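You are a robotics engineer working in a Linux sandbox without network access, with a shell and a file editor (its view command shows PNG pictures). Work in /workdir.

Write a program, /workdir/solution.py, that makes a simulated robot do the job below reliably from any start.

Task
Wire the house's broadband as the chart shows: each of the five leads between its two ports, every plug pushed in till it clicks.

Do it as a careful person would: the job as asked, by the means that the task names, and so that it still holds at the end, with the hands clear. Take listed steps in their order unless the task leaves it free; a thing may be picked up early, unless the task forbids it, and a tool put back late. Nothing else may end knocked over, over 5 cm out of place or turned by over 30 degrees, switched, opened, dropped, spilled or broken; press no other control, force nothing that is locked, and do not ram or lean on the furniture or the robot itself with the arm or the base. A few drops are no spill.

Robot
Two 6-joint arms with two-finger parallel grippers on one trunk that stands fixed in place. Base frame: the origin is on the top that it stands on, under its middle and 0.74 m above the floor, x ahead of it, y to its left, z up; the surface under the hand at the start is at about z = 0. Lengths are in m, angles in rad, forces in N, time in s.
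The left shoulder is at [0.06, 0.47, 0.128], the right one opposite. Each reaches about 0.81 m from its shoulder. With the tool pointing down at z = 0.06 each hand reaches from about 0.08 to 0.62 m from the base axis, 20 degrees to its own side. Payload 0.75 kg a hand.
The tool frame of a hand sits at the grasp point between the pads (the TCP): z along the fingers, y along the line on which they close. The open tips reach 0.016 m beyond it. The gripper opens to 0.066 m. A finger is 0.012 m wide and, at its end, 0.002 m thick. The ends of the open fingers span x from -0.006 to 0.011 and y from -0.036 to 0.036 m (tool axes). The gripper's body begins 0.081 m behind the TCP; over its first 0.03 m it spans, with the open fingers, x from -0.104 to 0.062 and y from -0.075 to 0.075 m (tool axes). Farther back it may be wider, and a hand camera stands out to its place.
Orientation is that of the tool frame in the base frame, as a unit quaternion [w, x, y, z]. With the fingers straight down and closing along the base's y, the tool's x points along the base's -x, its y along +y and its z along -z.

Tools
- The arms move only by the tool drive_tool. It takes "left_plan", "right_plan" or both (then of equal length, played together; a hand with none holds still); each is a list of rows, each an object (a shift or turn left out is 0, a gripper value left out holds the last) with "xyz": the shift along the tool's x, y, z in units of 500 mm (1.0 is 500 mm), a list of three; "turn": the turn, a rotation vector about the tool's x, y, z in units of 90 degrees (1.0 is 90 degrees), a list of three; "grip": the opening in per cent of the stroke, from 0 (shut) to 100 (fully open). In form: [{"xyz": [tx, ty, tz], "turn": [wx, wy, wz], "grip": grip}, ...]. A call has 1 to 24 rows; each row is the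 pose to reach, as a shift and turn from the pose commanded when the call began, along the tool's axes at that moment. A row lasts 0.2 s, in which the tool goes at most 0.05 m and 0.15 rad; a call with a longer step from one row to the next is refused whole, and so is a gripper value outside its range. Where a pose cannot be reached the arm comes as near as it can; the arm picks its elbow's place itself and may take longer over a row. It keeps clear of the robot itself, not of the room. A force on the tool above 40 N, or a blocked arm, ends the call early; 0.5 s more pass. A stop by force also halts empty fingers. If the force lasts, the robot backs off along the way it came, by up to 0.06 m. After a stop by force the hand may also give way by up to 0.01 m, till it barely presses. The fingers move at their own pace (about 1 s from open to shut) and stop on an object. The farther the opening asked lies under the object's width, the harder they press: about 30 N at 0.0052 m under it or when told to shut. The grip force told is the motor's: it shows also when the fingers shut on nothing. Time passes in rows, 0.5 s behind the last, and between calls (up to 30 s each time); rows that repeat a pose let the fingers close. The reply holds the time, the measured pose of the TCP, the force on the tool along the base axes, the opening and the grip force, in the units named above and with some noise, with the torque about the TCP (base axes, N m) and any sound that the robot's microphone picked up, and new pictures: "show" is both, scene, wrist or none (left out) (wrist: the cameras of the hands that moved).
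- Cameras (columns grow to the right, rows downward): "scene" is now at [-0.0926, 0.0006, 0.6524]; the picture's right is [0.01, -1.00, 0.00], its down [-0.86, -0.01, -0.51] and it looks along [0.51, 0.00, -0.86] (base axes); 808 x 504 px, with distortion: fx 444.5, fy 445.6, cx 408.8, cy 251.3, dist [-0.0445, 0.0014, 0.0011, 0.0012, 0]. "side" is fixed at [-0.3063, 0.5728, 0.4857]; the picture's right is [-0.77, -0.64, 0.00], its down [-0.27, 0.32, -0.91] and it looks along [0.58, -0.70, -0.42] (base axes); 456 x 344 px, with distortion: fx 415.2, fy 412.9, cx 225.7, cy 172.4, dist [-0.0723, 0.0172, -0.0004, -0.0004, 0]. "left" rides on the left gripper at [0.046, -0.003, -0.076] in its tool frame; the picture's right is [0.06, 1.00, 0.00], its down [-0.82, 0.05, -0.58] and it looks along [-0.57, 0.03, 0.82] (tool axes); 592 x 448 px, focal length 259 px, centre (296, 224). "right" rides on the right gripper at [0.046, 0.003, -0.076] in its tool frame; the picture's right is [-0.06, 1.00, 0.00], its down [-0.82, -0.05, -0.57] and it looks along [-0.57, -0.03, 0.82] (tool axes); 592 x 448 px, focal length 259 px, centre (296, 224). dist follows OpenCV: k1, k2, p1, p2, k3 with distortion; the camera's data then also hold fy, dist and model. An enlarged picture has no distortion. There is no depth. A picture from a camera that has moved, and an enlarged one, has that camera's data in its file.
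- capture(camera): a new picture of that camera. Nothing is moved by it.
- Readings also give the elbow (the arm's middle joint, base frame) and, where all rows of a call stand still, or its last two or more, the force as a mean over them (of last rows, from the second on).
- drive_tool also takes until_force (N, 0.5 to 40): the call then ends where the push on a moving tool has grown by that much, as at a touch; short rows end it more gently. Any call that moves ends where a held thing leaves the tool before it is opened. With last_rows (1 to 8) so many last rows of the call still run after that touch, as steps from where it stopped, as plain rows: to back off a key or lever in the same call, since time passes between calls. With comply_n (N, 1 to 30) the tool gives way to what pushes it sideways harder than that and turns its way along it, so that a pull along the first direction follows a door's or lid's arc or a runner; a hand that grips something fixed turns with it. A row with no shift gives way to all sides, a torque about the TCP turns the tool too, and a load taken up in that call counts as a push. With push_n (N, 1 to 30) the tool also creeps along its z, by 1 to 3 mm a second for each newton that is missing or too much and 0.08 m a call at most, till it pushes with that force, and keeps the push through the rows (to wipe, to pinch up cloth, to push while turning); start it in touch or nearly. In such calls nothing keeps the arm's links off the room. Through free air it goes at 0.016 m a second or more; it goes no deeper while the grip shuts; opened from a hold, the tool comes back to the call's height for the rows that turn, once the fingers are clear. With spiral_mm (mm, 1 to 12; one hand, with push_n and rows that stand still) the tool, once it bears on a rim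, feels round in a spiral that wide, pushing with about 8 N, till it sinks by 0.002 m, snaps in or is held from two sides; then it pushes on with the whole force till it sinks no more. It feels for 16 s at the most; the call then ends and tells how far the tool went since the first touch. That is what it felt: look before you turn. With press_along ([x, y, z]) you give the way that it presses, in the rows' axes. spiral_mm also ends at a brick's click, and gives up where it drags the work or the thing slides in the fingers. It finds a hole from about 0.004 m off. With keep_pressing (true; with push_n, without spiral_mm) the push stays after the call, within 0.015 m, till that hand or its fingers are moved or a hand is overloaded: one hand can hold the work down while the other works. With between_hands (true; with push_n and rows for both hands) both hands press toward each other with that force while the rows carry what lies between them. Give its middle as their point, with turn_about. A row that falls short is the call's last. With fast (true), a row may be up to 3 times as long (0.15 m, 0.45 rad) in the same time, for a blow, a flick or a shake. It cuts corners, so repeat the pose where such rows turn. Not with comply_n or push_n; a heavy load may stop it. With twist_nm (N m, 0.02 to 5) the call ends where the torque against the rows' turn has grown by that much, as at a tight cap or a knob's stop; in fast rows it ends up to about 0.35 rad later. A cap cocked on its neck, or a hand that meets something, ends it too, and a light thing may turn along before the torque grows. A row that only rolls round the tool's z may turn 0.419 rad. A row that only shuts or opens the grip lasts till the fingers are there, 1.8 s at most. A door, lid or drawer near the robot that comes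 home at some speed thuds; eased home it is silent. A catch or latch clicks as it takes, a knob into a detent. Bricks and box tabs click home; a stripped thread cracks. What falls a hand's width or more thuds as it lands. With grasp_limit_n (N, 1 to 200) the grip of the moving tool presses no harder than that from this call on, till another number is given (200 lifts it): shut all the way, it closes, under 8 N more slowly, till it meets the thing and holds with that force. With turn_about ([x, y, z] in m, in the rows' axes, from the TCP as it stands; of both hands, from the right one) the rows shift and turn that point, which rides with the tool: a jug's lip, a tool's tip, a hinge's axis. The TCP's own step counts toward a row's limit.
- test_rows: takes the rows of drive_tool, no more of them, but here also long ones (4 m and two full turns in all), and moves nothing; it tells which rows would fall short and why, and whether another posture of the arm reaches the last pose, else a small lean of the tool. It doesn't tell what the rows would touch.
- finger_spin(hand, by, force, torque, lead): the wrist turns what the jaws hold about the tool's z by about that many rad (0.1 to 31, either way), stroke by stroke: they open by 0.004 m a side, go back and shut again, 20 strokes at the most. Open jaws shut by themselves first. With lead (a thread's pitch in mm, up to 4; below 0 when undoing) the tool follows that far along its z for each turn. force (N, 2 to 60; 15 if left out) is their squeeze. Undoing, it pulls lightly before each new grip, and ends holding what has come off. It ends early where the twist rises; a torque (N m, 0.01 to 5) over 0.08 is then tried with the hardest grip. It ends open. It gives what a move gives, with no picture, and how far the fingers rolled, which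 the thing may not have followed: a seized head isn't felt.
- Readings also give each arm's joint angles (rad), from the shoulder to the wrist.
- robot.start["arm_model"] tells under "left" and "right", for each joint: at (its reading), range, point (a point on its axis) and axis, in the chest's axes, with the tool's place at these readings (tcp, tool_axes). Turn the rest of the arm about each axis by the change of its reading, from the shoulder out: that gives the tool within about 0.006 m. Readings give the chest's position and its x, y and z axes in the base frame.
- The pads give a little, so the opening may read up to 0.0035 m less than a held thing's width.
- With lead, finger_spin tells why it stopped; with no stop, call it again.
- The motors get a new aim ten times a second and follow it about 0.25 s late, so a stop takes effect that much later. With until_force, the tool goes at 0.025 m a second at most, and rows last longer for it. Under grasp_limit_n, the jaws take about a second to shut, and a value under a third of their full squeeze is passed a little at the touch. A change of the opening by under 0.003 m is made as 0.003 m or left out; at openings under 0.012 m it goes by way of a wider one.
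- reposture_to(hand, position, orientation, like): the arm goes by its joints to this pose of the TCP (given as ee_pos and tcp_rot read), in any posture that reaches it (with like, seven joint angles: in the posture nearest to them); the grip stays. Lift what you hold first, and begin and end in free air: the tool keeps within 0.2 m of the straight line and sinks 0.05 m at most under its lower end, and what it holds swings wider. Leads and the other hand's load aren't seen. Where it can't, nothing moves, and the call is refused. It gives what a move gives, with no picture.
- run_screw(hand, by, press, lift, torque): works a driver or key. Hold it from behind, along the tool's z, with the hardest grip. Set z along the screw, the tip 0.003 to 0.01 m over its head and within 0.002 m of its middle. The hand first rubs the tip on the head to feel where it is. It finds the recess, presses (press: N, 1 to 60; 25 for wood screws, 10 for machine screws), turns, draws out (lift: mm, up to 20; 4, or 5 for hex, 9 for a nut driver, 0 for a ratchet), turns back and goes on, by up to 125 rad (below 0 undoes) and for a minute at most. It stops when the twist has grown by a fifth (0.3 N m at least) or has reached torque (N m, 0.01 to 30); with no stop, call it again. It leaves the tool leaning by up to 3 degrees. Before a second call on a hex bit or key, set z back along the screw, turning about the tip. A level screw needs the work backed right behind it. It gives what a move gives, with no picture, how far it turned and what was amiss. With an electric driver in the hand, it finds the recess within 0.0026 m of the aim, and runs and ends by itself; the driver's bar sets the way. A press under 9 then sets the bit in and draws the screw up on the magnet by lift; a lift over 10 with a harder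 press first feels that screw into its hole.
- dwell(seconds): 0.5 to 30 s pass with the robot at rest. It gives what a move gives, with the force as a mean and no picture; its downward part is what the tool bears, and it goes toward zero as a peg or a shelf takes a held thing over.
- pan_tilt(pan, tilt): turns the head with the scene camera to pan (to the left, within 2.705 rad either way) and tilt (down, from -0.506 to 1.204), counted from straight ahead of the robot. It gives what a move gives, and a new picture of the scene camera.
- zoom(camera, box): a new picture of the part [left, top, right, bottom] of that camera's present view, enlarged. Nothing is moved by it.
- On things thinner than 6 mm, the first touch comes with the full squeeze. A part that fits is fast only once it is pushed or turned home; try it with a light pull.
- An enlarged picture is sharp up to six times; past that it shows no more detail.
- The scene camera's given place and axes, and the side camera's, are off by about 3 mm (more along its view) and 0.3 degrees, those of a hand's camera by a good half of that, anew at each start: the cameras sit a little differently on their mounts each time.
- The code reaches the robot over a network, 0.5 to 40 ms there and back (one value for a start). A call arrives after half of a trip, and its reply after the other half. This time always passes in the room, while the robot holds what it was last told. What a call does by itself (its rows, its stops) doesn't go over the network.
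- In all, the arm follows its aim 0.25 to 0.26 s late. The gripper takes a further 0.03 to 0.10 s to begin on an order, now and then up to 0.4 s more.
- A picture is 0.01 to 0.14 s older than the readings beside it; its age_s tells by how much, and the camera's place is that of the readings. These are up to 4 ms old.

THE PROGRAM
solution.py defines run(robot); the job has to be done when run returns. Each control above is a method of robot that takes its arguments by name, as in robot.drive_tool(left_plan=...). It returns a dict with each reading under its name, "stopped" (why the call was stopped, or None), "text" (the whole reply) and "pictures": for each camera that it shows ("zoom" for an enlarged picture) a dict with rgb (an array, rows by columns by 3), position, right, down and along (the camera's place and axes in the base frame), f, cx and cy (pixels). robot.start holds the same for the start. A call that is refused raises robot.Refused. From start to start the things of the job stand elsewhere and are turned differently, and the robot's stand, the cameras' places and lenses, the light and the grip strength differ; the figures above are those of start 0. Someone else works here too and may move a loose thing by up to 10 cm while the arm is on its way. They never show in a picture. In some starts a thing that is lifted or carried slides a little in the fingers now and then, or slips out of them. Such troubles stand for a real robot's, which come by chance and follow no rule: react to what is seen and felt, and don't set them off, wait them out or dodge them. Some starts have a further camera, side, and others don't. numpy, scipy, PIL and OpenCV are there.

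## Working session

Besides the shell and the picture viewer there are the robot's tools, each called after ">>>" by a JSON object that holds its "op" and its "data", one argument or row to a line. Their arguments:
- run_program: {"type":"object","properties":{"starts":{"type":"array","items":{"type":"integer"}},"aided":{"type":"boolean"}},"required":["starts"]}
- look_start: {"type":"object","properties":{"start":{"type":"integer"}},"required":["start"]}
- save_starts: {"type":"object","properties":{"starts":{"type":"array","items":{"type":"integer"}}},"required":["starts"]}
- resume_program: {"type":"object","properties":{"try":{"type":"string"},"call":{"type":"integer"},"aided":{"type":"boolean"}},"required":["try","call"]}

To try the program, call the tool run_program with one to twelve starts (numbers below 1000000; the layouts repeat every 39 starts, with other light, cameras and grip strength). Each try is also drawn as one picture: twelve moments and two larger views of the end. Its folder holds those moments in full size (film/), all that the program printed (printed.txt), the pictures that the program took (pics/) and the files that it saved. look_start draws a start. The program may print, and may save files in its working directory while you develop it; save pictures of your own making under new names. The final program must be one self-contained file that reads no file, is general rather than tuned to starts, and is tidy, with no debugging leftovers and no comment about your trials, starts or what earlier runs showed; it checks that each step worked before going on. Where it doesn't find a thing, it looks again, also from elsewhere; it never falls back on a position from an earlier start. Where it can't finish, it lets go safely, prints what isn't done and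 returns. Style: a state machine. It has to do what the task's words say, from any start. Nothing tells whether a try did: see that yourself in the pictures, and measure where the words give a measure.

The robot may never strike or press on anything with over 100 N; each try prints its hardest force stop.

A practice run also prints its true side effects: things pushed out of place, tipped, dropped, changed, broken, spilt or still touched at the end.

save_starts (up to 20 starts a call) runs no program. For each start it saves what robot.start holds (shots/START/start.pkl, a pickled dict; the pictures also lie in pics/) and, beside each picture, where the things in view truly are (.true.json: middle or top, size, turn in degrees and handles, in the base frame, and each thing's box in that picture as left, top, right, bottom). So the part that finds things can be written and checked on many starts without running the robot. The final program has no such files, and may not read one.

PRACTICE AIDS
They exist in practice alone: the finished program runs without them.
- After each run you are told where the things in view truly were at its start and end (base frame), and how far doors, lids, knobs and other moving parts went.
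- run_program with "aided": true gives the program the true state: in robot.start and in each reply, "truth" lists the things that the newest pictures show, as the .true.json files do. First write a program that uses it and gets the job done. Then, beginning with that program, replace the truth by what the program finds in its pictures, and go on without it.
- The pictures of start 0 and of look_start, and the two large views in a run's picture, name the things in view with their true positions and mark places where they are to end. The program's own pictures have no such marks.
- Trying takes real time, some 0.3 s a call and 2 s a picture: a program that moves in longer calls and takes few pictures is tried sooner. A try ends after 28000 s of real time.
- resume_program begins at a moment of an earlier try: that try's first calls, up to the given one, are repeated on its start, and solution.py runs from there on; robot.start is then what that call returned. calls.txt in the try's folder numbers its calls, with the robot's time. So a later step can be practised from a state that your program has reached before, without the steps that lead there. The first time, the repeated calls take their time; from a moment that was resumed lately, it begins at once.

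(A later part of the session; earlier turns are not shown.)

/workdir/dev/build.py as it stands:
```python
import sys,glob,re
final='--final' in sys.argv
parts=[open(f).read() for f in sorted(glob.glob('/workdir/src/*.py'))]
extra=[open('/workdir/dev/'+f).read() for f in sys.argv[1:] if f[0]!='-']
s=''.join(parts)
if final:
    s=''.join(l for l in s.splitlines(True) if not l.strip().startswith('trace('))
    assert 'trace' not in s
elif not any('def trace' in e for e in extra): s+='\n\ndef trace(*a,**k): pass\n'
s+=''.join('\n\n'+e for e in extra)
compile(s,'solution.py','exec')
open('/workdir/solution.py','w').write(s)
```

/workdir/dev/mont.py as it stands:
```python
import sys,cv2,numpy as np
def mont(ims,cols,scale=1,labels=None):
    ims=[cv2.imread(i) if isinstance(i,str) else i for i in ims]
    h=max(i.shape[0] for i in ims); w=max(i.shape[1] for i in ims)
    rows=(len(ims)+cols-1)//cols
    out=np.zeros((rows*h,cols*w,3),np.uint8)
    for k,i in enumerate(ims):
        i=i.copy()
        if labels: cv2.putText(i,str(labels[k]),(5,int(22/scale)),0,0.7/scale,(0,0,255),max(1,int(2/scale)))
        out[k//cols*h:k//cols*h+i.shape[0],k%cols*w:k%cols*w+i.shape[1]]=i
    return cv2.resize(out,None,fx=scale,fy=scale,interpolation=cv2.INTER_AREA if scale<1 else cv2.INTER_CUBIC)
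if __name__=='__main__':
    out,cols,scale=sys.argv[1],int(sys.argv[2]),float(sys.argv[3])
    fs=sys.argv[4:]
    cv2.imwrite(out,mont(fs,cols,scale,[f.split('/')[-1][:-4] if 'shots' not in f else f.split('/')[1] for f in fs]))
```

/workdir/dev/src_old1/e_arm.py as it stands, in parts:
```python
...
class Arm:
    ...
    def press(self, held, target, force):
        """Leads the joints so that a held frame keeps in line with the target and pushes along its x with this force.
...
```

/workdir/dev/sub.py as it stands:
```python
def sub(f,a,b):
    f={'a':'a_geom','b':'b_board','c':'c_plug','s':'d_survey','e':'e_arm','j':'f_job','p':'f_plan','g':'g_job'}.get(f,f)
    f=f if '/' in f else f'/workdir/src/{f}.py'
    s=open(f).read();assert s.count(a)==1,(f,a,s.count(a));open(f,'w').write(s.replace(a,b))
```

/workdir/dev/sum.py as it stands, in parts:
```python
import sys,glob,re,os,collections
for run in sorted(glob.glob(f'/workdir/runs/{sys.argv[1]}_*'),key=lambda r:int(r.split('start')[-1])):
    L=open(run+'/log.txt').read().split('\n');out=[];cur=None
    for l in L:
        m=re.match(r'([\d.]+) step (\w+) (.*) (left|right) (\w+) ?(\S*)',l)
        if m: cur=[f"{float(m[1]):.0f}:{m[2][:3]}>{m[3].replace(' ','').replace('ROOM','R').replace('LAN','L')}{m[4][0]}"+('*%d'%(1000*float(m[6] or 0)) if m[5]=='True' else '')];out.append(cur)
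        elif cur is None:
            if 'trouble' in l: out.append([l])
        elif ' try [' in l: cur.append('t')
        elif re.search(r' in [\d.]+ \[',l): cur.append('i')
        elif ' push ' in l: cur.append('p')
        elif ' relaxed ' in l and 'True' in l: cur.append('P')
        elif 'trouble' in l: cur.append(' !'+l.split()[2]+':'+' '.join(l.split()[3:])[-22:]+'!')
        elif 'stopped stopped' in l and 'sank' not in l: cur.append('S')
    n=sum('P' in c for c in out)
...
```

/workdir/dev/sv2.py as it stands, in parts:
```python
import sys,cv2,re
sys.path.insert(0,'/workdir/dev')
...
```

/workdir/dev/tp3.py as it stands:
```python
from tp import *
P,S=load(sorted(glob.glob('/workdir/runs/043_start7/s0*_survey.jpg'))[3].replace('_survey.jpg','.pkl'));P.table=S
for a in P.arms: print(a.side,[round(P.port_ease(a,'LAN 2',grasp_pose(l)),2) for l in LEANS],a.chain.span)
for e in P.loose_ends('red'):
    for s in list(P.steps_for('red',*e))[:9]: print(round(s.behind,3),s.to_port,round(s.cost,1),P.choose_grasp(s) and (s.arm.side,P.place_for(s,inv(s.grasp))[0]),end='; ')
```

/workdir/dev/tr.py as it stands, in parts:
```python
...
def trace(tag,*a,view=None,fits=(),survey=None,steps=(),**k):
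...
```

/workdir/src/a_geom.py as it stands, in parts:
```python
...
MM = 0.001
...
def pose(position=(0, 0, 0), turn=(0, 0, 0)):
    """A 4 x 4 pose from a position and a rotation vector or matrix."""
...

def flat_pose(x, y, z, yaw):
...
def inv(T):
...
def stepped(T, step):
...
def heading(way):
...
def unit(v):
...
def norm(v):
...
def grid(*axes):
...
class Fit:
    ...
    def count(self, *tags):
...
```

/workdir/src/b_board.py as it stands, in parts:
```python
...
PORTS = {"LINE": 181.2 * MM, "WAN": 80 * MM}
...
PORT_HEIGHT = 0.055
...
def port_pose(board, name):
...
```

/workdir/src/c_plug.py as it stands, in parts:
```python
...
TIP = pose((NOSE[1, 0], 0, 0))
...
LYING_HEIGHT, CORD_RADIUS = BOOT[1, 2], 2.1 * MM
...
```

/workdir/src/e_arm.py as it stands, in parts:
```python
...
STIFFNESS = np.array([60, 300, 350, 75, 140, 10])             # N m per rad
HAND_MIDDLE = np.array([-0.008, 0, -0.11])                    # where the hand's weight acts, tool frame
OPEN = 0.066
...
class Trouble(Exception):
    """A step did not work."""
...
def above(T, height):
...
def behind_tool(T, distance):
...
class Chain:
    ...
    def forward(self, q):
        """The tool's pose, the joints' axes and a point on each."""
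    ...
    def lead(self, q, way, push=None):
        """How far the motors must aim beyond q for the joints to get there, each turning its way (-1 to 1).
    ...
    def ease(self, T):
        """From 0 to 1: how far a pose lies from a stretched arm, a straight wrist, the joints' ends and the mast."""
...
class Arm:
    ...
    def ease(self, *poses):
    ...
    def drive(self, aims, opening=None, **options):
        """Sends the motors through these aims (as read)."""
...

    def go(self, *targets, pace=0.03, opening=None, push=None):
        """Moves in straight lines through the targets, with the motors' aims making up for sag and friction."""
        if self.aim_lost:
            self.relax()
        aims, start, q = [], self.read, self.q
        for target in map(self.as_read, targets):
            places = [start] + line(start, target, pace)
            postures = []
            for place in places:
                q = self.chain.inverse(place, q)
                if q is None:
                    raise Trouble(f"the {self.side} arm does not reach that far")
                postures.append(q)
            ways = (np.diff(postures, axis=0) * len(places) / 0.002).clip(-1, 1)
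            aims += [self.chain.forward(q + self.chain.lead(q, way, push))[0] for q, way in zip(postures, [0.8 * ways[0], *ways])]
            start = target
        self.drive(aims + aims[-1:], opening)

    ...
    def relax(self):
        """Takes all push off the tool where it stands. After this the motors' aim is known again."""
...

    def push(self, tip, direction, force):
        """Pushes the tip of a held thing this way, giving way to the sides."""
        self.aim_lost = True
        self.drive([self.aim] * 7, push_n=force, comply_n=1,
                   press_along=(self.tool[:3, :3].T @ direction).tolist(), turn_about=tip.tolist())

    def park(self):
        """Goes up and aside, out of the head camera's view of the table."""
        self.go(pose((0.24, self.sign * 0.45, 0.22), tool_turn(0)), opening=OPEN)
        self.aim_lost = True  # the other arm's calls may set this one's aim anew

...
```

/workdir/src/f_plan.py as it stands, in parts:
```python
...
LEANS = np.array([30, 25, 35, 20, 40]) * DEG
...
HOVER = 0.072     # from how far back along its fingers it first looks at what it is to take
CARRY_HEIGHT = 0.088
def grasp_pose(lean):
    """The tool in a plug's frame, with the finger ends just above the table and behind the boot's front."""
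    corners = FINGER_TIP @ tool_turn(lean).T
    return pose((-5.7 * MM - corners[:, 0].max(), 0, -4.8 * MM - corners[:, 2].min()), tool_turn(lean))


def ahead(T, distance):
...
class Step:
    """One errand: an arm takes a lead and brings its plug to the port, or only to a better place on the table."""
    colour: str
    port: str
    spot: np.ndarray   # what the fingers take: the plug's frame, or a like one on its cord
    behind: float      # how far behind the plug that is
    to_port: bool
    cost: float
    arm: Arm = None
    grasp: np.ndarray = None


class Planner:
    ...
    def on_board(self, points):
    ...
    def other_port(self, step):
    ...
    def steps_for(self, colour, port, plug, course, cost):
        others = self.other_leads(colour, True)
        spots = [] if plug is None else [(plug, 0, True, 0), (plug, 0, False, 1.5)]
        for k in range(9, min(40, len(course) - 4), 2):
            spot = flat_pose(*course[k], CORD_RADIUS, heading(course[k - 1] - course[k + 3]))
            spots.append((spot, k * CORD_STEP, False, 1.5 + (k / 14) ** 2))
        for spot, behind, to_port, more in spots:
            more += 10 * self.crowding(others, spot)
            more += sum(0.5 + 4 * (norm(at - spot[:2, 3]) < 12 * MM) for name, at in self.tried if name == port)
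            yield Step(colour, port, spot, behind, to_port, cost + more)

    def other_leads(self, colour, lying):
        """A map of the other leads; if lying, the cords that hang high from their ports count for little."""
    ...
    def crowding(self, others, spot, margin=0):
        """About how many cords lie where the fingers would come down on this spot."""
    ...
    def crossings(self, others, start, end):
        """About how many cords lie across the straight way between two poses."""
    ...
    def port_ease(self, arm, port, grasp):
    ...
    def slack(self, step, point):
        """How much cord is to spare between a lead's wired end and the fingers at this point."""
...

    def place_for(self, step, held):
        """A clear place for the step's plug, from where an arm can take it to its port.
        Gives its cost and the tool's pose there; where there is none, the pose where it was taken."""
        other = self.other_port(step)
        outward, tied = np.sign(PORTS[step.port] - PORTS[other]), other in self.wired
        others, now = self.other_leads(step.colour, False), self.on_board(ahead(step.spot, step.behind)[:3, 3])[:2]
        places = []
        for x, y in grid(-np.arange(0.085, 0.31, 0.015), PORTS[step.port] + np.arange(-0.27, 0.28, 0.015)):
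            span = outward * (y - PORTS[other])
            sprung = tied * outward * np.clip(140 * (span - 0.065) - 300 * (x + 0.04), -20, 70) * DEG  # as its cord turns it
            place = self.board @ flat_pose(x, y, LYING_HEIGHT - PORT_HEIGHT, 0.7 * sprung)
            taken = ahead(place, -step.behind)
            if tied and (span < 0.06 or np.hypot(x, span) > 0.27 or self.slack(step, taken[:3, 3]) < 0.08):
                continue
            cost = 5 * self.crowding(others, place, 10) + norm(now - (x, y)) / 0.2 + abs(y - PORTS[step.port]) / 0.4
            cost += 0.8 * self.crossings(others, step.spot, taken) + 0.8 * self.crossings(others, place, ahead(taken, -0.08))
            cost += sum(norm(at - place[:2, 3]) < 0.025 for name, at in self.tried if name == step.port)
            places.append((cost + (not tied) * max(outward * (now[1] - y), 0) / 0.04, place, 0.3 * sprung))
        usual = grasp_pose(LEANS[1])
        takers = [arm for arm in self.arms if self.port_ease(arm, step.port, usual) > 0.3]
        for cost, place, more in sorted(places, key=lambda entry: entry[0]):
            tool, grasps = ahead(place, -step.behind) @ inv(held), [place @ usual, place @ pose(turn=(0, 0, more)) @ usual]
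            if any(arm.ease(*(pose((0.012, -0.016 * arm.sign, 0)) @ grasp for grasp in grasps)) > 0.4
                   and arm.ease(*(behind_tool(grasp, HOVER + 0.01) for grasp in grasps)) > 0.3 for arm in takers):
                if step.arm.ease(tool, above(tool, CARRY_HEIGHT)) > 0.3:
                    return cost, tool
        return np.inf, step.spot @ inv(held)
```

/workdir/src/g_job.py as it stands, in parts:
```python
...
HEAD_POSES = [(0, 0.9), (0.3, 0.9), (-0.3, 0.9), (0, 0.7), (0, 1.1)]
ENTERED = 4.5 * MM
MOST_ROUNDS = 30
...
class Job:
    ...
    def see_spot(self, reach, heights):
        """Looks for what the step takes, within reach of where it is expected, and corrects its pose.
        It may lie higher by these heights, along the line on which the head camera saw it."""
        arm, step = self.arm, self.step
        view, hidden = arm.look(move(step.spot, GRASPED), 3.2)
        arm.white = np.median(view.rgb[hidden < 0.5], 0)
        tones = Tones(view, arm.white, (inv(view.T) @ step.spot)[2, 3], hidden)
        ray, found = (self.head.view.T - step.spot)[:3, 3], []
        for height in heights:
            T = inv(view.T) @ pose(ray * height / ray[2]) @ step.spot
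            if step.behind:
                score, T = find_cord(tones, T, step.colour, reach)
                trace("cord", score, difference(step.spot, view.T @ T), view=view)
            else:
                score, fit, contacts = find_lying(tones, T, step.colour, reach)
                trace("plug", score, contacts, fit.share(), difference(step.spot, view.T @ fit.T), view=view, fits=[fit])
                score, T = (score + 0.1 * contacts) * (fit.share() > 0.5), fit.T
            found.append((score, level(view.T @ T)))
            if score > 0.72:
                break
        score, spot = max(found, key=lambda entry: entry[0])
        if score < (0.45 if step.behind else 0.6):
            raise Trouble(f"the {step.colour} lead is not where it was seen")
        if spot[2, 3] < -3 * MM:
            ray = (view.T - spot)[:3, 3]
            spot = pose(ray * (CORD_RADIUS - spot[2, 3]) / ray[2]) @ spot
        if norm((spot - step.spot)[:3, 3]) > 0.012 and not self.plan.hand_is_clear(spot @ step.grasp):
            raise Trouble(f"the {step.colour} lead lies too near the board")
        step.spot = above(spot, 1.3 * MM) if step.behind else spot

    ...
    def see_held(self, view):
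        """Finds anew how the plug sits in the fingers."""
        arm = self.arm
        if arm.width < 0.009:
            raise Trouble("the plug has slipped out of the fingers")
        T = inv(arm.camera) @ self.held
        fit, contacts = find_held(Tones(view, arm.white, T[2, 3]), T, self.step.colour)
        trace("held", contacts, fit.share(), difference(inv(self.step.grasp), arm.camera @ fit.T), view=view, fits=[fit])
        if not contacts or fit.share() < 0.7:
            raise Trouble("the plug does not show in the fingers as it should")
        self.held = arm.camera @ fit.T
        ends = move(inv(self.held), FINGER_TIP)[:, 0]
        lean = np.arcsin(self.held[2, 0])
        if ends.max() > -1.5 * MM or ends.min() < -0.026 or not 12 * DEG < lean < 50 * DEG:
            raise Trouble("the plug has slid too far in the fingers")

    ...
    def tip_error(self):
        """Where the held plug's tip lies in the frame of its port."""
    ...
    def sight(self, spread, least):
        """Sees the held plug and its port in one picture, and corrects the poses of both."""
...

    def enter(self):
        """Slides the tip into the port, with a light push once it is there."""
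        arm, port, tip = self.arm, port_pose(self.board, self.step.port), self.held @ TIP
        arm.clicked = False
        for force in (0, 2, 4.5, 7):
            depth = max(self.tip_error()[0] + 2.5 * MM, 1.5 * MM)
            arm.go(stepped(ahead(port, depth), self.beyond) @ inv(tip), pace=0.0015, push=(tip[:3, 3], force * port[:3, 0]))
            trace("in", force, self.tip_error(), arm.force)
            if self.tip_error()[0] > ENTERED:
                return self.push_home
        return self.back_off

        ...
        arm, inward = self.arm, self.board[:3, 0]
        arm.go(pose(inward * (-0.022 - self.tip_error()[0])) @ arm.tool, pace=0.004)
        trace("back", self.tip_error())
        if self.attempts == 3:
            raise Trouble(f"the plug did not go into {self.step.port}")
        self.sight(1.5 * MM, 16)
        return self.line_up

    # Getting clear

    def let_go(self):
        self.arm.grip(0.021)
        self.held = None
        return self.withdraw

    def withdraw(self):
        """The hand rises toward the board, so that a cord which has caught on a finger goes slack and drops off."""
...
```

View /workdir/dev/v/m.png

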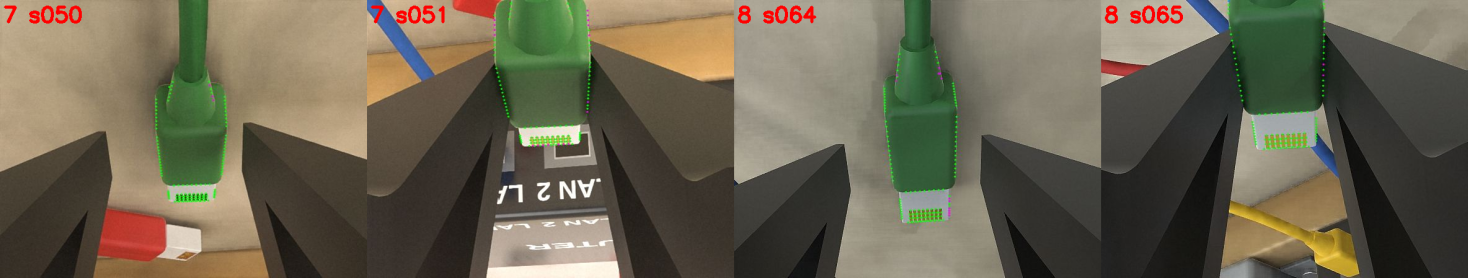

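```bash
cd /workdir/dev && cat >> sub.py <<'EOF'
def rep(f,start,end,new):
    f={'a':'a_geom','b':'b_board','c':'c_plug','s':'d_survey','e':'e_arm','p':'f_plan','g':'g_job'}.get(f,f);f=f'/workdir/src/{f}.py'
    s=open(f).read();assert s.count(start)==1,(start,s.count(start));a=s.index(start);b=s.index(end,a+len(start)) if end else len(s);open(f,'w').write(s[:a]+new+s[b:])
EOF
cat > e5.py <<'EOF'
from sub import *
sub('p','-5.7 * MM','-6.7 * MM')
sub('g','ends.max() > -1.5 * MM','ends.max() > -MM')
sub('g','step.spot = above(spot, 1.3 * MM) if step.behind else spot','step.spot = above(spot, max(3 * MM - spot[2, 3], -5 * MM)) if step.behind else spot')
sub('p','''    to_port: bool
''','''    middle: np.ndarray  # where the middle of the cord lies
    to_port: bool
''')
sub('p','yield Step(colour, port, spot, behind, to_port, cost + more)','yield Step(colour, port, spot, behind, course[:43][-1], to_port, cost + more)')
rep('p','    def place_for(',None,'''    def place_for(self, step, held):
        """A clear place for the step's plug, if possible one from where an arm can take it to its port.
        Gives its cost and the tool's pose there; where there is none, the pose where it was taken."""
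        other = self.other_port(step)
        outward, tied = np.sign(PORTS[step.port] - PORTS[other]), other in self.wired
        others, now = self.other_leads(step.colour, False), self.on_board(ahead(step.spot, step.behind)[:3, 3])[:2]
        middle, places = self.on_board([*step.middle, 0])[:2], []
        for x, y in grid(-np.arange(0.085, 0.31, 0.015), PORTS[step.port] + np.arange(-0.27, 0.28, 0.015)):
            span = outward * (y - PORTS[other])
            # Once it is let go, the springy cord turns the plug outward by about this angle.
            sprung = min(max(tied * (2.4 * span - 5.2 * x - 0.37), outward * heading((x, y) - middle) - 0.14), 1.2)
            place = self.board @ flat_pose(x, y, LYING_HEIGHT - PORT_HEIGHT, 0.7 * outward * sprung)
            taken = ahead(place, -step.behind)
            if tied and (span < 0.06 or np.hypot(x, span) > 0.29 or self.slack(step, taken[:3, 3]) < 0.08):
                continue
            cost = 5 * self.crowding(others, ahead(place, 0.005), 12) + norm(now - (x, y)) / 0.2 + abs(y - PORTS[step.port]) / 0.4
            cost += 0.4 * self.crossings(others, step.spot, taken) + 0.8 * self.crossings(others, place, ahead(taken, -0.08))
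            cost += sum(norm(at - place[:2, 3]) < 0.03 for name, at in self.tried if name == step.port)
            cost += (not tied) * max(outward * (now[1] - y), 0) / 0.04
            places.append((cost, place, place @ pose(turn=(0, 0, outward * (0.3 * sprung + 0.15)))))
        takers = [(arm, grasp) for arm in self.arms for grasp in map(grasp_pose, LEANS[[0, 4]])
                  if self.port_ease(arm, step.port, grasp) > 0.3]
        makeshift = np.inf, step.spot @ inv(held)
        for cost, *rests in sorted(places, key=lambda entry: entry[0]):
            tool = ahead(rests[0], -step.behind) @ inv(held)
            handy = any(arm.ease(*(pose((0.012, -0.016 * arm.sign, 0)) @ rest @ grasp for rest in rests),
                                 *(behind_tool(rest @ grasp, HOVER + 0.01) for rest in rests)) > 0.35 for arm, grasp in takers)
            if (handy or makeshift[0] == np.inf) and step.arm.ease(tool, above(tool, CARRY_HEIGHT)) > 0.3:
                if handy:
                    return cost, tool
                makeshift = cost + 12, tool
        return makeshift
''')
sub('e','def go(self, *targets, pace=0.03, opening=None, push=None):','def go(self, *targets, pace=0.03, opening=None, push=None, **options):')
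sub('e','self.drive(aims + aims[-1:], opening)','self.drive(aims + aims[-1:], opening, **options)')
rep('e','    def push(self','    def park','''    def press(self, targets, point, force):
        """Moves slowly through the targets while a point, given in the tool's frame, presses with this force."""
        rest, loaded = (self.chain.forward(self.q + self.chain.lead(self.q, 0, push))[0] for push in (None, (point, force)))
        give = (loaded - rest)[:3, 3]
        if norm(give) < MOST_GIVE:
            self.go(*targets, pace=1.5 * MM, push=(point, force))
            return
        # A farther aim would count as a blocked arm, so the robot's own creep adds the rest of the force.
        push = point, force * MOST_GIVE / norm(give)
        self.go(targets[-1], pace=1.5 * MM, push=push)
        self.go(*targets, *targets, pace=1.5 * MM, push=push, push_n=float(force @ unit(give)),
                press_along=(unit(give) @ self.aim[:3, :3]).tolist())
        self.aim_lost = True

''')
sub('e','HAND_MIDDLE =','MOST_GIVE = 0.069                                             # how far the tool\'s aim may lie beyond it\nHAND_MIDDLE =')
rep('g','    def enter(self','    # Getting clear','''    def press(self, advance, force, wiggle=0.0):
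        """Aims the tip this much deeper into the port and presses; a wiggle frees it from the port's walls."""
        port, tip = port_pose(self.board, self.step.port), self.held @ TIP
        middle = stepped(ahead(port, max(self.tip_error()[0] + advance, 1.5 * MM)), self.beyond)
        around = wiggle * np.array([(0, 1, 0), (0, 0, 1), (0, -1, 0), (0, 0, -1)][:4 * (wiggle > 0)] + [(0, 0, 0)])
        self.arm.press([middle @ pose(shift) @ inv(tip) for shift in around], tip[:3, 3], force * port[:3, 0])

    def enter(self):
        """Slides the tip into the port, with a light push once it is there."""
        self.arm.clicked = False
        for force in (0, 2, 4.5, 7):
            self.press(2.5 * MM, force)
            trace("in", force, self.tip_error(), self.arm.force)
            if self.tip_error()[0] > ENTERED:
                return self.push_home
        return self.back_off

    def push_home(self):
        """Pushes harder and harder till the plug clicks."""
        arm = self.arm
        with suppress(Stopped):
            self.press(3 * MM, 8)
            for force in (12, 15, 18, 21, 24, 28):
                if not arm.clicked:
                    self.press(0.7 * MM, force, WIGGLE)
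                    trace("push", force, self.tip_error(), arm.force, arm.aim_lost, arm.clicked)
        arm.relax()
        trace("relaxed", self.tip_error(), arm.force, arm.clicked)
        return self.seated if arm.clicked else self.back_off

    def back_off(self):
        """Draws the plug out for another try. One that is all the way in and bears the pull has latched after all."""
        arm, inward = self.arm, self.board[:3, 0]
        for force in (1, 3, 5, 7, 10):
            if self.tip_error()[0] > ENTERED:
                self.press(-3 * MM, -force, WIGGLE)
                trace("pull", force, self.tip_error(), arm.force)
            if force == 7 and self.tip_error()[0] > 11 * MM:
                arm.relax()
                return self.seated
        arm.go(pose(inward * (-0.022 - self.tip_error()[0])) @ arm.tool, pace=0.004)
        trace("back", self.tip_error())
        if self.attempts == 3:
            raise Trouble(f"the plug did not go into {self.step.port}")
        self.sight(1.5 * MM, 16)
        return self.line_up

    def seated(self):
        self.plan.wired.add(self.step.port)
        return self.let_go

''')
sub('g','ENTERED = 4.5 * MM','ENTERED, WIGGLE = 4.5 * MM, 0.8 * MM')
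EOF
python3 e5.py && python3 tp3.py | cut -c1-400 && echo && for f in $(ls ../runs/043_start3/s*_survey.jpg | sed -n '7p;16p') $(ls ../runs/043_start8/s*_survey.jpg | sed -n '7p;10p') $(ls ../runs/043_start9/s*_survey.jpg | sed -n '9p') $(ls ../runs/043_start7/s*_survey.jpg | sed -n '4p'); do python3 tp.py $(echo $f | sed 's/...runs.//; s/_survey.jpg//'); done; cd ..; python3 dev/build.py tr.py
```

```text
left [1.0, 1.0, 1.0, 1.0, 1.0] 0.6058997146500195
right [0.1, 0.0, 0.38, 0.0, 0.64] 0.6059308968998602
0 True 0.2 False; 0 False 1.7 False; 0.045 False 1.9 ('right', np.float64(0.3018578558246371)); 0.055 False 2.1 ('right', np.float64(0.3092491713310672)); 0.065 False 2.4 ('right', np.float64(0.31804765692072595)); 0.075 False 2.6 ('right', np.float64(0.32311490758716466)); 0.085 False 3.0 ('right', np.float64(0.38816820964478793)); 0.095 False 3.3 ('right', np.float64(0.6378143547001003)); 0.105 

3/s053 6 ('green', 'ROOM 2', 'l', 0, 25.3) from [-0.07  0.08] to [-0.28 -0.16] yaw -48 c1.7 1.7s min wired 1.00 max free 0.85
3/s095 9 ('green', 'ROOM 2', 'l', 0, 9.1) from [-0.1  -0.03] to [-0.08 -0.21] yaw -37 c2.0 0.6s min wired 1.00 max free 0.00
8/s053 6 ('green', 'ROOM 2', 'l', 0, 25.0) from [-0.09  0.06] to [-0.25 -0.07] yaw -48 c1.4 2.1s min wired 1.00 max free 0.84
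8/s062 6 ('green', 'ROOM 2', 'r', 0, 23.7)  0.4s min wired 1.00 max free 0.84
9/s059 6 ('green', 'ROOM 2', 'l', 0, 26.4) from [-0.05  0.08] to [-0.08 -0.12] yaw -29 c2.9 4.9s min wired 0.93 max free 0.71
7/s029 3 ('red', 'LAN 2', 'r', 0.045, 2.2) from [-0.03  0.  ] to [-0.1  -0.03] yaw 31 c0.4 0.9s min wired 1.00 max free 0.81
```

```bash
cd /workdir/dev && python3 -c "
from sub import *
sub('p','LEANS[[0, 4]]','LEANS[[0, 3, 4]]')" && python3 tp.py 043_start3/s053 043_start8/s053 043_start9/s059; cd ..; python3 dev/build.py tr.py
```

```text
3/s053 6 ('green', 'ROOM 2', 'l', 0, 25.2) from [-0.07  0.08] to [-0.26 -0.13] yaw -48 c1.6 1.6s min wired 1.00 max free 0.85
8/s053 6 ('green', 'ROOM 2', 'l', 0, 24.9) from [-0.09  0.06] to [-0.22 -0.03] yaw -43 c1.2 2.0s min wired 1.00 max free 0.84
9/s059 6 ('green', 'ROOM 2', 'l', 0, 25.3) from [-0.05  0.08] to [-0.22 -0.07] yaw -48 c1.8 4.8s min wired 0.93 max free 0.71
```

>>> {"op": "run_program", "data": {
  "starts": [7,10,12,13,14,15]
}}

```text
start 7: the program ran to its end; ended at 1059 s after 573 calls; force stops 1, the hardest at 45 N; side effects: none; picture: runs/046_start7/film.png
truly, at the start (base frame, m): grey lead middle [0.261, 0.342, 0.003]; grey plug middle [0.391, 0.349, 0.006], turned -103.0 degrees; grey plug middle [0.374, 0.278, 0.006], turned -103.0 degrees; blue lead middle [0.162, -0.153, 0.004]; blue plug middle [0.288, -0.102, 0.006], turned -80.0 degrees; blue plug middle [0.28, -0.172, 0.006], turned -78.0 degrees; green lead middle [0.249, 0.152, 0.003]; green plug middle [0.378, 0.157, 0.006], turned -104.0 degrees; green plug middle [0.361, 0.087, 0.006], turned -104.0 degrees; yellow lead middle [0.165, -0.238, 0.004]; yellow plug middle [0.286, -0.247, 0.006], turned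 -111.0 degrees; yellow plug middle [0.282, -0.3, 0.006], turned -105.0 degrees; red lead middle [0.25, -0.048, 0.003]; red plug middle [0.353, 0.031, 0.006], turned -69.0 degrees; red plug middle [0.379, -0.036, 0.006], turned -69.0 degrees; wiring chart middle [0.647, -0.002, 0.173], turned -89.0 degrees
truly, at the end (base frame, m): grey lead middle [0.261, 0.342, 0.003]; grey plug middle [0.391, 0.349, 0.006], turned -103.0 degrees; grey plug middle [0.374, 0.278, 0.006], turned -103.0 degrees; blue lead middle [0.315, -0.082, 0.031]; blue plug middle [0.424, 0.019, 0.054], turned -88.0 degrees; blue plug middle [0.424, -0.113, 0.054], turned -88.0 degrees; green lead middle [0.249, 0.153, 0.003]; green plug middle [0.378, 0.157, 0.006], turned -104.0 degrees; green plug middle [0.363, 0.099, 0.006], turned -97.0 degrees; yellow lead middle [0.25, -0.176, 0.006]; yellow plug middle [0.292, -0.296, 0.007], turned -167.0 degrees; yellow plug middle [0.252, -0.3, 0.006], turned -166.0 degrees; red lead middle [0.257, -0.249, 0.024]; red plug middle [0.201, -0.107, 0.008], turned 18.0 degrees; red plug middle [0.424, -0.238, 0.054], turned -89.0 degrees
lift: the right arm stopped in row 9 (right hand): the force on the tool passed its limit at 45 N (the readings are from after the stop); the commanded pose is now the measured one
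hover: the red lead is not where it was seen
hover: the red lead is not where it was seen
descend: the red lead is not where it was seen
hover: the red lead is not where it was seen
hover: the red lead is not where it was seen
hover: the red lead is not where it was seen
hover: the red lead is not where it was seen
lift: the plug does not show in the fingers as it should
grasp: the fingers did not close on the lead alone
descend: the red lead is not where it was seen
descend: the red lead is not where it was seen
survey: too many tries
Not done: the grey lead is not in LINE.
Not done: the grey lead is not in WAN.
Not done: the green lead is not in LAN 1.
Not done: the green lead is not in ROOM 2.
Not done: the yellow lead is not in ROOM 3.
Not done: the yellow lead is not in LAN 4.
Not done: the red lead is not in LAN 2.

start 10: the program ran to its end; ended at 616 s after 369 calls; force stops 0; side effects: none; picture: runs/046_start10/film.png
truly, at the start (base frame, m): grey lead middle [0.185, 0.287, 0.003]; grey plug middle [0.313, 0.27, 0.006], turned -114.0 degrees; grey plug middle [0.284, 0.204, 0.006], turned -114.0 degrees; blue lead middle [0.174, -0.037, 0.004]; blue plug middle [0.3, 0.003, 0.006], turned -89.0 degrees; blue plug middle [0.297, -0.071, 0.006], turned -87.0 degrees; green lead middle [0.235, 0.108, 0.003]; green plug middle [0.349, 0.168, 0.006], turned -78.0 degrees; green plug middle [0.364, 0.098, 0.006], turned -78.0 degrees; yellow lead middle [0.196, -0.26, 0.003]; yellow plug middle [0.324, -0.242, 0.006], turned -98.0 degrees; yellow plug middle [0.314, -0.313, 0.006], turned -98.0 degrees; red lead middle [0.241, -0.018, 0.003]; red plug middle [0.358, 0.028, 0.006], turned -88.0 degrees; red plug middle [0.373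, -0.043, 0.006], turned -85.0 degrees; wiring chart middle [0.634, -0.025, 0.173], turned -90.0 degrees
truly, at the end (base frame, m): grey lead middle [0.303, 0.184, 0.029]; grey plug middle [0.423, 0.236, 0.054], turned -92.0 degrees; grey plug middle [0.424, 0.134, 0.054], turned -91.0 degrees; blue lead middle [0.306, -0.05, 0.026]; blue plug middle [0.424, 0.02, 0.054], turned -89.0 degrees; blue plug middle [0.424, -0.112, 0.054], turned -90.0 degrees; green lead middle [0.314, -0.033, 0.033]; green plug middle [0.424, 0.088, 0.054], turned -91.0 degrees; green plug middle [0.424, -0.154, 0.054], turned -91.0 degrees; yellow lead middle [0.308, -0.106, 0.03]; yellow plug middle [0.424, -0.015, 0.054], turned -88.0 degrees; yellow plug middle [0.424, -0.196, 0.054], turned -90.0 degrees; red lead middle [0.324, -0.092, 0.033]; red plug middle [0.424, 0.054, 0.054], turned -89.0 degrees; red plug middle [0.424, -0.238, 0.054], turned -91.0 degrees

start 12: the program ran to its end; ended at 698 s after 410 calls; force stops 0; side effects: none; picture: runs/046_start12/film.png
truly, at the start (base frame, m): grey lead middle [0.26, 0.418, 0.003]; grey plug middle [0.383, 0.377, 0.006], turned -124.0 degrees; grey plug middle [0.342, 0.318, 0.006], turned -124.0 degrees; blue lead middle [0.261, -0.029, 0.003]; blue plug middle [0.39, -0.024, 0.006], turned -104.0 degrees; blue plug middle [0.373, -0.093, 0.006], turned -104.0 degrees; green lead middle [0.313, 0.21, 0.003]; green plug middle [0.438, 0.241, 0.006], turned -92.0 degrees; green plug middle [0.436, 0.169, 0.006], turned -92.0 degrees; yellow lead middle [0.243, -0.204, 0.003]; yellow plug middle [0.371, -0.222, 0.006], turned -114.0 degrees; yellow plug middle [0.341, -0.287, 0.006], turned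 -114.0 degrees; red lead middle [0.277, 0.09, 0.003]; red plug middle [0.404, 0.119, 0.006], turned -93.0 degrees; red plug middle [0.4, 0.047, 0.006], turned -93.0 degrees; wiring chart middle [0.685, 0.067, 0.173], turned -89.0 degrees
truly, at the end (base frame, m): grey lead middle [0.354, 0.233, 0.029]; grey plug middle [0.474, 0.285, 0.054], turned -90.0 degrees; grey plug middle [0.474, 0.184, 0.054], turned -90.0 degrees; blue lead middle [0.356, 0.005, 0.026]; blue plug middle [0.474, 0.07, 0.054], turned -90.0 degrees; blue plug middle [0.474, -0.062, 0.054], turned -89.0 degrees; green lead middle [0.365, 0.016, 0.034]; green plug middle [0.474, 0.138, 0.054], turned -90.0 degrees; green plug middle [0.474, -0.104, 0.054], turned -90.0 degrees; yellow lead middle [0.357, -0.055, 0.029]; yellow plug middle [0.474, 0.036, 0.054], turned -89.0 degrees; yellow plug middle [0.473, -0.146, 0.054], turned -90.0 degrees; red lead middle [0.373, -0.043, 0.033]; red plug middle [0.474, 0.103, 0.054], turned -88.0 degrees; red plug middle [0.473, -0.187, 0.054], turned -92.0 degrees

start 13: the program ran to its end; ended at 628 s after 384 calls; force stops 0; side effects: none; picture: runs/046_start13/film.png
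truly, at the start (base frame, m): grey lead middle [0.028, 0.252, 0.003]; grey plug middle [0.154, 0.279, 0.006], turned -94.0 degrees; grey plug middle [0.15, 0.208, 0.006], turned -94.0 degrees; blue lead middle [0.133, -0.115, 0.003]; blue plug middle [0.253, -0.065, 0.006], turned -84.0 degrees; blue plug middle [0.261, -0.137, 0.006], turned -84.0 degrees; green lead middle [0.124, 0.231, 0.004]; green plug middle [0.249, 0.264, 0.006], turned -91.0 degrees; green plug middle [0.247, 0.193, 0.006], turned -91.0 degrees; yellow lead middle [0.144, -0.233, 0.003]; yellow plug middle [0.261, -0.178, 0.006], turned -81.0 degrees; yellow plug middle [0.272, -0.249, 0.006], turned -81.0 degrees; red lead middle [0.149, 0.054, 0.003]; red plug middle [0.257, 0.125, 0.006], turned -73.0 degrees; red plug middle [0.278, 0.056, 0.006], turned -73.0 degrees; wiring chart middle [0.538, 0.064, 0.173], turned -91.0 degrees
truly, at the end (base frame, m): grey lead middle [0.203, 0.237, 0.029]; grey plug middle [0.323, 0.285, 0.054], turned -90.0 degrees; grey plug middle [0.324, 0.184, 0.055], turned -90.0 degrees; blue lead middle [0.206, 0.004, 0.024]; blue plug middle [0.324, 0.07, 0.054], turned -89.0 degrees; blue plug middle [0.323, -0.062, 0.054], turned -91.0 degrees; green lead middle [0.215, 0.017, 0.032]; green plug middle [0.324, 0.138, 0.054], turned -90.0 degrees; green plug middle [0.324, -0.104, 0.054], turned -91.0 degrees; yellow lead middle [0.209, -0.057, 0.026]; yellow plug middle [0.324, 0.036, 0.054], turned -89.0 degrees; yellow plug middle [0.324, -0.146, 0.054], turned -91.0 degrees; red lead middle [0.224, -0.041, 0.034]; red plug middle [0.324, 0.104, 0.054], turned -89.0 degrees; red plug middle [0.324, -0.187, 0.054], turned -92.0 degrees
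lift: the plug has slid too far in the fingers

start 14: the program ran to its end; ended at 665 s after 412 calls; force stops 0; side effects: none; picture: runs/046_start14/film.png
truly, at the start (base frame, m): grey lead middle [0.036, 0.138, 0.003]; grey plug middle [0.144, 0.209, 0.006], turned -73.0 degrees; grey plug middle [0.166, 0.14, 0.006], turned -73.0 degrees; blue lead middle [0.162, -0.02, 0.004]; blue plug middle [0.289, 0.001, 0.006], turned -95.0 degrees; blue plug middle [0.282, -0.071, 0.006], turned -95.0 degrees; green lead middle [0.13, 0.117, 0.004]; green plug middle [0.241, 0.158, 0.006], turned -74.0 degrees; green plug middle [0.261, 0.089, 0.006], turned -74.0 degrees; yellow lead middle [0.08, -0.253, 0.003]; yellow plug middle [0.208, -0.242, 0.006], turned -101.0 degrees; yellow plug middle [0.195, -0.313, 0.006], turned -101.0 degrees; red lead middle [0.156, 0.021, 0.003]; red plug middle [0.284, 0.036, 0.006], turned -99.0 degrees; red plug middle [0.273, -0.035, 0.006], turned -99.0 degrees; wiring chart middle [0.545, 0.0, 0.173], turned -90.0 degrees
truly, at the end (base frame, m): grey lead middle [0.204, 0.189, 0.029]; grey plug middle [0.324, 0.235, 0.054], turned -91.0 degrees; grey plug middle [0.323, 0.134, 0.054], turned -91.0 degrees; blue lead middle [0.206, -0.053, 0.026]; blue plug middle [0.324, 0.02, 0.054], turned -90.0 degrees; blue plug middle [0.324, -0.112, 0.054], turned -90.0 degrees; green lead middle [0.222, -0.007, 0.032]; green plug middle [0.324, 0.088, 0.054], turned -88.0 degrees; green plug middle [0.324, -0.153, 0.054], turned -92.0 degrees; yellow lead middle [0.208, -0.105, 0.031]; yellow plug middle [0.324, -0.014, 0.054], turned -90.0 degrees; yellow plug middle [0.324, -0.196, 0.054],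 turned -90.0 degrees; red lead middle [0.224, -0.091, 0.032]; red plug middle [0.324, 0.054, 0.054], turned -88.0 degrees; red plug middle [0.324, -0.237, 0.054], turned -92.0 degrees
descend: the blue lead is not where it was seen
descend: the fingers did not get down beside the lead

start 15: the program ran to its end; ended at 981 s after 577 calls; force stops 3, the hardest at 46 N; side effects: none; picture: runs/046_start15/film.png
truly, at the start (base frame, m): grey lead middle [0.284, 0.323, 0.003]; grey plug middle [0.408, 0.285, 0.006], turned -123.0 degrees; grey plug middle [0.368, 0.225, 0.006], turned -123.0 degrees; blue lead middle [0.203, -0.109, 0.003]; blue plug middle [0.322, -0.058, 0.006], turned -81.0 degrees; blue plug middle [0.331, -0.129, 0.006], turned -83.0 degrees; green lead middle [0.287, 0.052, 0.003]; green plug middle [0.399, 0.121, 0.006], turned -73.0 degrees; green plug middle [0.412, 0.056, 0.006], turned -72.0 degrees; yellow lead middle [0.252, -0.394, 0.003]; yellow plug middle [0.339, -0.298, 0.006], turned -58.0 degrees; yellow plug middle [0.377, -0.359, 0.006], turned -58.0 degrees; red lead middle [0.299, -0.03, 0.005]; red plug middle [0.427, -0.044, 0.006], turned -111.0 degrees; red plug middle [0.404, -0.105, 0.006], turned -111.0 degrees; wiring chart middle [0.683, -0.046, 0.173], turned -89.0 degrees
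truly, at the end (base frame, m): grey lead middle [0.354, 0.133, 0.029]; grey plug middle [0.474, 0.185, 0.054], turned -90.0 degrees; grey plug middle [0.474, 0.084, 0.054], turned -90.0 degrees; blue lead middle [0.359, -0.095, 0.036]; blue plug middle [0.473, -0.031, 0.054], turned -88.0 degrees; blue plug middle [0.474, -0.162, 0.054], turned -91.0 degrees; green lead middle [0.364, -0.085, 0.029]; green plug middle [0.472, 0.037, 0.054], turned -87.0 degrees; green plug middle [0.473, -0.203, 0.054], turned -92.0 degrees; yellow lead middle [0.362, -0.17, 0.026]; yellow plug middle [0.474, -0.064, 0.054], turned -88.0 degrees; yellow plug middle [0.473, -0.245, 0.054], turned -92.0 degrees; red lead middle [0.375, -0.142, 0.028]; red plug middle [0.474, 0.004, 0.054], turned -89.0 degrees; red plug middle [0.473, -0.287, 0.054], turned -92.0 degrees
back_off: the right arm stopped in row 7 (right hand): the force on the tool passed its limit at 41 N (the readings are from after the stop); the commanded pose is now the measured one
recover: the right arm stopped in row 4 (right hand): the force on the tool passed its limit at 46 N (the readings are from after the stop); the commanded pose is now the measured one
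grasp: the fingers did not close on the lead alone
lift: the right arm stopped in row 12 (right hand): the force on the tool passed its limit at 40 N (the readings are from after the stop); the commanded pose is now the measured one
```

```bash
cd /workdir && python3 dev/sum.py 046 | sed 's/ not where it was seen/notseen/g; s/e from after the stop)/stop/g'; for r in runs/046_*; do echo -n "${r#*start}: "; grep -E " push [0-9]+ .*True $" $r/log.txt | awk '{printf "%s%s ",$3,$(NF-1)=="True"?"c":""}'; echo; done; grep -E "step green LAN 1|pull|stopped" runs/046_start15/log.txt | cut -c1-110; python3 dev/sv2.py 046 7:3,4,5,6,7,8,10,14,29
```

```text
start7 3 of 30 | 26:blu>L3r=tiiiipSP 77:blu>R1r=tiiiippppSP 133:red>R4r=tiiiitiiiippppP 202:red>L2r*45= 236:red>L2r*45= 272:red>L2r*65=S !lift:stop! 313:red>L2r*55= 350:red>L2r= !hover:notseen! 370:red>L2r*85= 408:red>L2r= !hover:notseen! 427:red>L2r*45= !descend:notseen! 452:red>L2r*65= 490:red>L2r= !hover:notseen! 511:red>L2r*85= 547:red>L2r= !hover:notseen! 568:red>L2r= !hover:notseen! 588:red>L2r*95= 626:red>L2r*105= 662:red>L2r*65= 702:red>L2r*0= !hover:notseen! 721:red>L2r*55= 760:red>L2r*45= 795:red>L2r*55= 828:red>L2r*45= 864:red>L2r= !lift:e fingers as it should! 901:red>L2r*45= 935:red>L2r= !grasp:lose on the lead alone! 967:red>L2r*45= 1007:red>L2r= !descend:notseen! 1033:red>L2r= !descend:notseen! !survey:too many tries!
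start10 10 of 11 | 26:blu>R1r=tiiiipppSP 80:blu>L3l=tiippStiiippSP 224:red>L2r*65= 259:red>L2l=tiiiippSP 312:yel>L4r=tiiipSP
start12 10 of 12 | 180:blu>R1r=tiiiippStiiiippStiiiippSP 310:yel>L4r*0= 447:gre>R2l*0= 485:gre>R2r=tiiipppSP 639:gre>LINEl=tiiiitiiipppP
start13 10 of 13 | 127:yel>L4r=tiiipSP 283:red>L2l*45= 369:gre>R2l*0= 454:gre>L1l= !lift:too far in the fingers!
start14 10 of 15 | 126:blu>L3l= !descend:notseen! 152:blu>R1r= !descend:t down beside the lead! 327:gre>WANl*45= 362:gre>WANl*45= 440:blu>L3l*45=
start15 10 of 17 | 75:red>L2r=tiiipStiiiipStiiiipSP 188:blu>L3r=tiiiippStiiippStiiippSS !back_off:stop!S !recover:stop! 536:yel>L4r=tiiippSP 634:blu>R1r*105= 723:blu>L3r*65= !grasp:lose on the lead alone! 753:blu>L3r*85= 788:blu>L3r*95=S !lift:stop! 827:blu>L3r*95= 866:blu>L3r*75= 902:blu>L3r=tiiiitiiiitiiiippSP
10: 24 21 21 18 18 15 
12: 21 12 15 12 21 21 18 18 
13: 18 15 21 18 15 12 15 12 15 
14: 18 18 15 15 18 15 15 18 15 15 
15: 15 21 12 15 18 18 18 
7: 21 
   116.3 stopped stopped in row 16 (right hand): the arm was blocked; the commanded pose is now the measured o
   120.6 pull 1 [9.5 -0.2 -0.1 0.1 -0.3 0.7] [ 5.9  2.7 -5.2] 
   123.7 pull 3 [9.4 -0.2 -0.1 0.1 0.0 0.3] [ 5.1  0.2 -8.1] 
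   126.8 pull 5 [9.2 -0.4 -0.2 -0.2 -0.1 0.4] [ 9.6  3.8 -6.2] 
   129.9 pull 7 [-22.6 23.3 1.0 0.2 0.4 2.7] [-1.2 -0.3 -1.9] 
   148.9 stopped stopped in row 9 (right hand): the arm was blocked; the commanded pose is now the measured on
   153.1 pull 1 [8.9 0.3 -0.1 -0.0 0.1 0.4] [ 6.4  3.  -7.5] 
   156.3 pull 3 [7.5 -0.0 0.4 0.1 0.2 0.4] [ 8.1  6.2 -5.4] 
   159.4 pull 5 [-16.2 16.3 -2.6 0.1 0.6 2.3] [ 0.7  1.7 -2.4] 
   179.5 stopped stopped in row 16 (right hand): the arm was blocked; the commanded pose is now the measured o
   232.0 stopped stopped in row 11 (right hand): the arm was blocked; the commanded pose is now the measured o
   236.1 pull 1 [8.8 -0.3 0.8 0.0 -0.2 0.2] [ 10.1   7.3 -10. ] 
   239.2 pull 3 [8.8 -0.5 0.9 0.0 -0.4 0.2] [12.1  9.  -6. ] 
   242.3 pull 5 [8.4 -0.7 0.8 -0.1 -0.2 0.2] [11.6  3.7 -9. ] 
   245.5 pull 7 [-19.2 21.5 0.8 0.3 0.7 2.6] [-0.8  0.5 -2.2] 
   265.2 stopped stopped in row 8 (right hand): the arm was blocked; the commanded pose is now the measured on
   269.4 pull 1 [10.3 0.2 0.2 0.1 -0.3 0.5] [11.3 10.7 -5.6] 
   272.6 pull 3 [10.1 -0.1 0.2 0.0 -0.3 0.3] [ 8.9  6.2 -4.3] 
   275.7 pull 5 [9.9 -0.1 0.2 0.0 0.1 0.3] [11.5  7.4 -7.8] 
   278.8 pull 7 [9.7 -0.1 0.1 0.2 0.2 0.3] [10.2 -0.7 -7.6] 
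   281.9 pull 10 [-26.2 25.9 -2.6 0.1 1.3 3.0] [-1.3 -3.9 -3.7] 
   302.5 stopped stopped in row 7 (right hand): the arm was blocked; the commanded pose is now the measured on
   306.5 pull 1 [10.8 0.1 0.0 0.1 -0.2 0.2] [ 8.8  8.3 -6.7] 
   309.7 pull 3 [10.6 -0.1 0.8 0.1 0.0 -0.1] [  8.9   2.9 -12.6] 
   312.8 pull 5 [10.5 0.1 1.0 0.2 0.0 0.3] [  9.    0.2 -13.3] 
   315.9 pull 7 [10.2 -0.1 1.1 0.1 -0.1 0.6] [ 15.6   5.  -11.7] 
   319.0 pull 10 [9.7 -0.6 1.1 -0.1 -0.5 0.1] [18.8  6.1 -4.5] 
   320.8 stopped stopped in row 7 (right hand): the force on the tool passed its limit at 41 N (the readings a
320.8 trouble back_off the right arm stopped in row 7 (right hand): the force on the tool passed its limit at 
   322.8 stopped stopped in row 4 (right hand): the force on the tool passed its limit at 46 N (the readings a
322.8 trouble recover the right arm stopped in row 4 (right hand): the force on the tool passed its limit at 4
388.1 step green LAN 1 left False 0 
   576.0 stopped stopped in row 8 (right hand): the arm was blocked; the commanded pose is now the measured on
   808.6 stopped stopped in row 12 (right hand): the force on the tool passed its limit at 40 N (the readings 
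808.6 trouble lift the right arm stopped in row 12 (right hand): the force on the tool passed its limit at 40 
   972.2 stopped stopped in row 8 (right hand): the arm was blocked; the commanded pose is now the measured on
```

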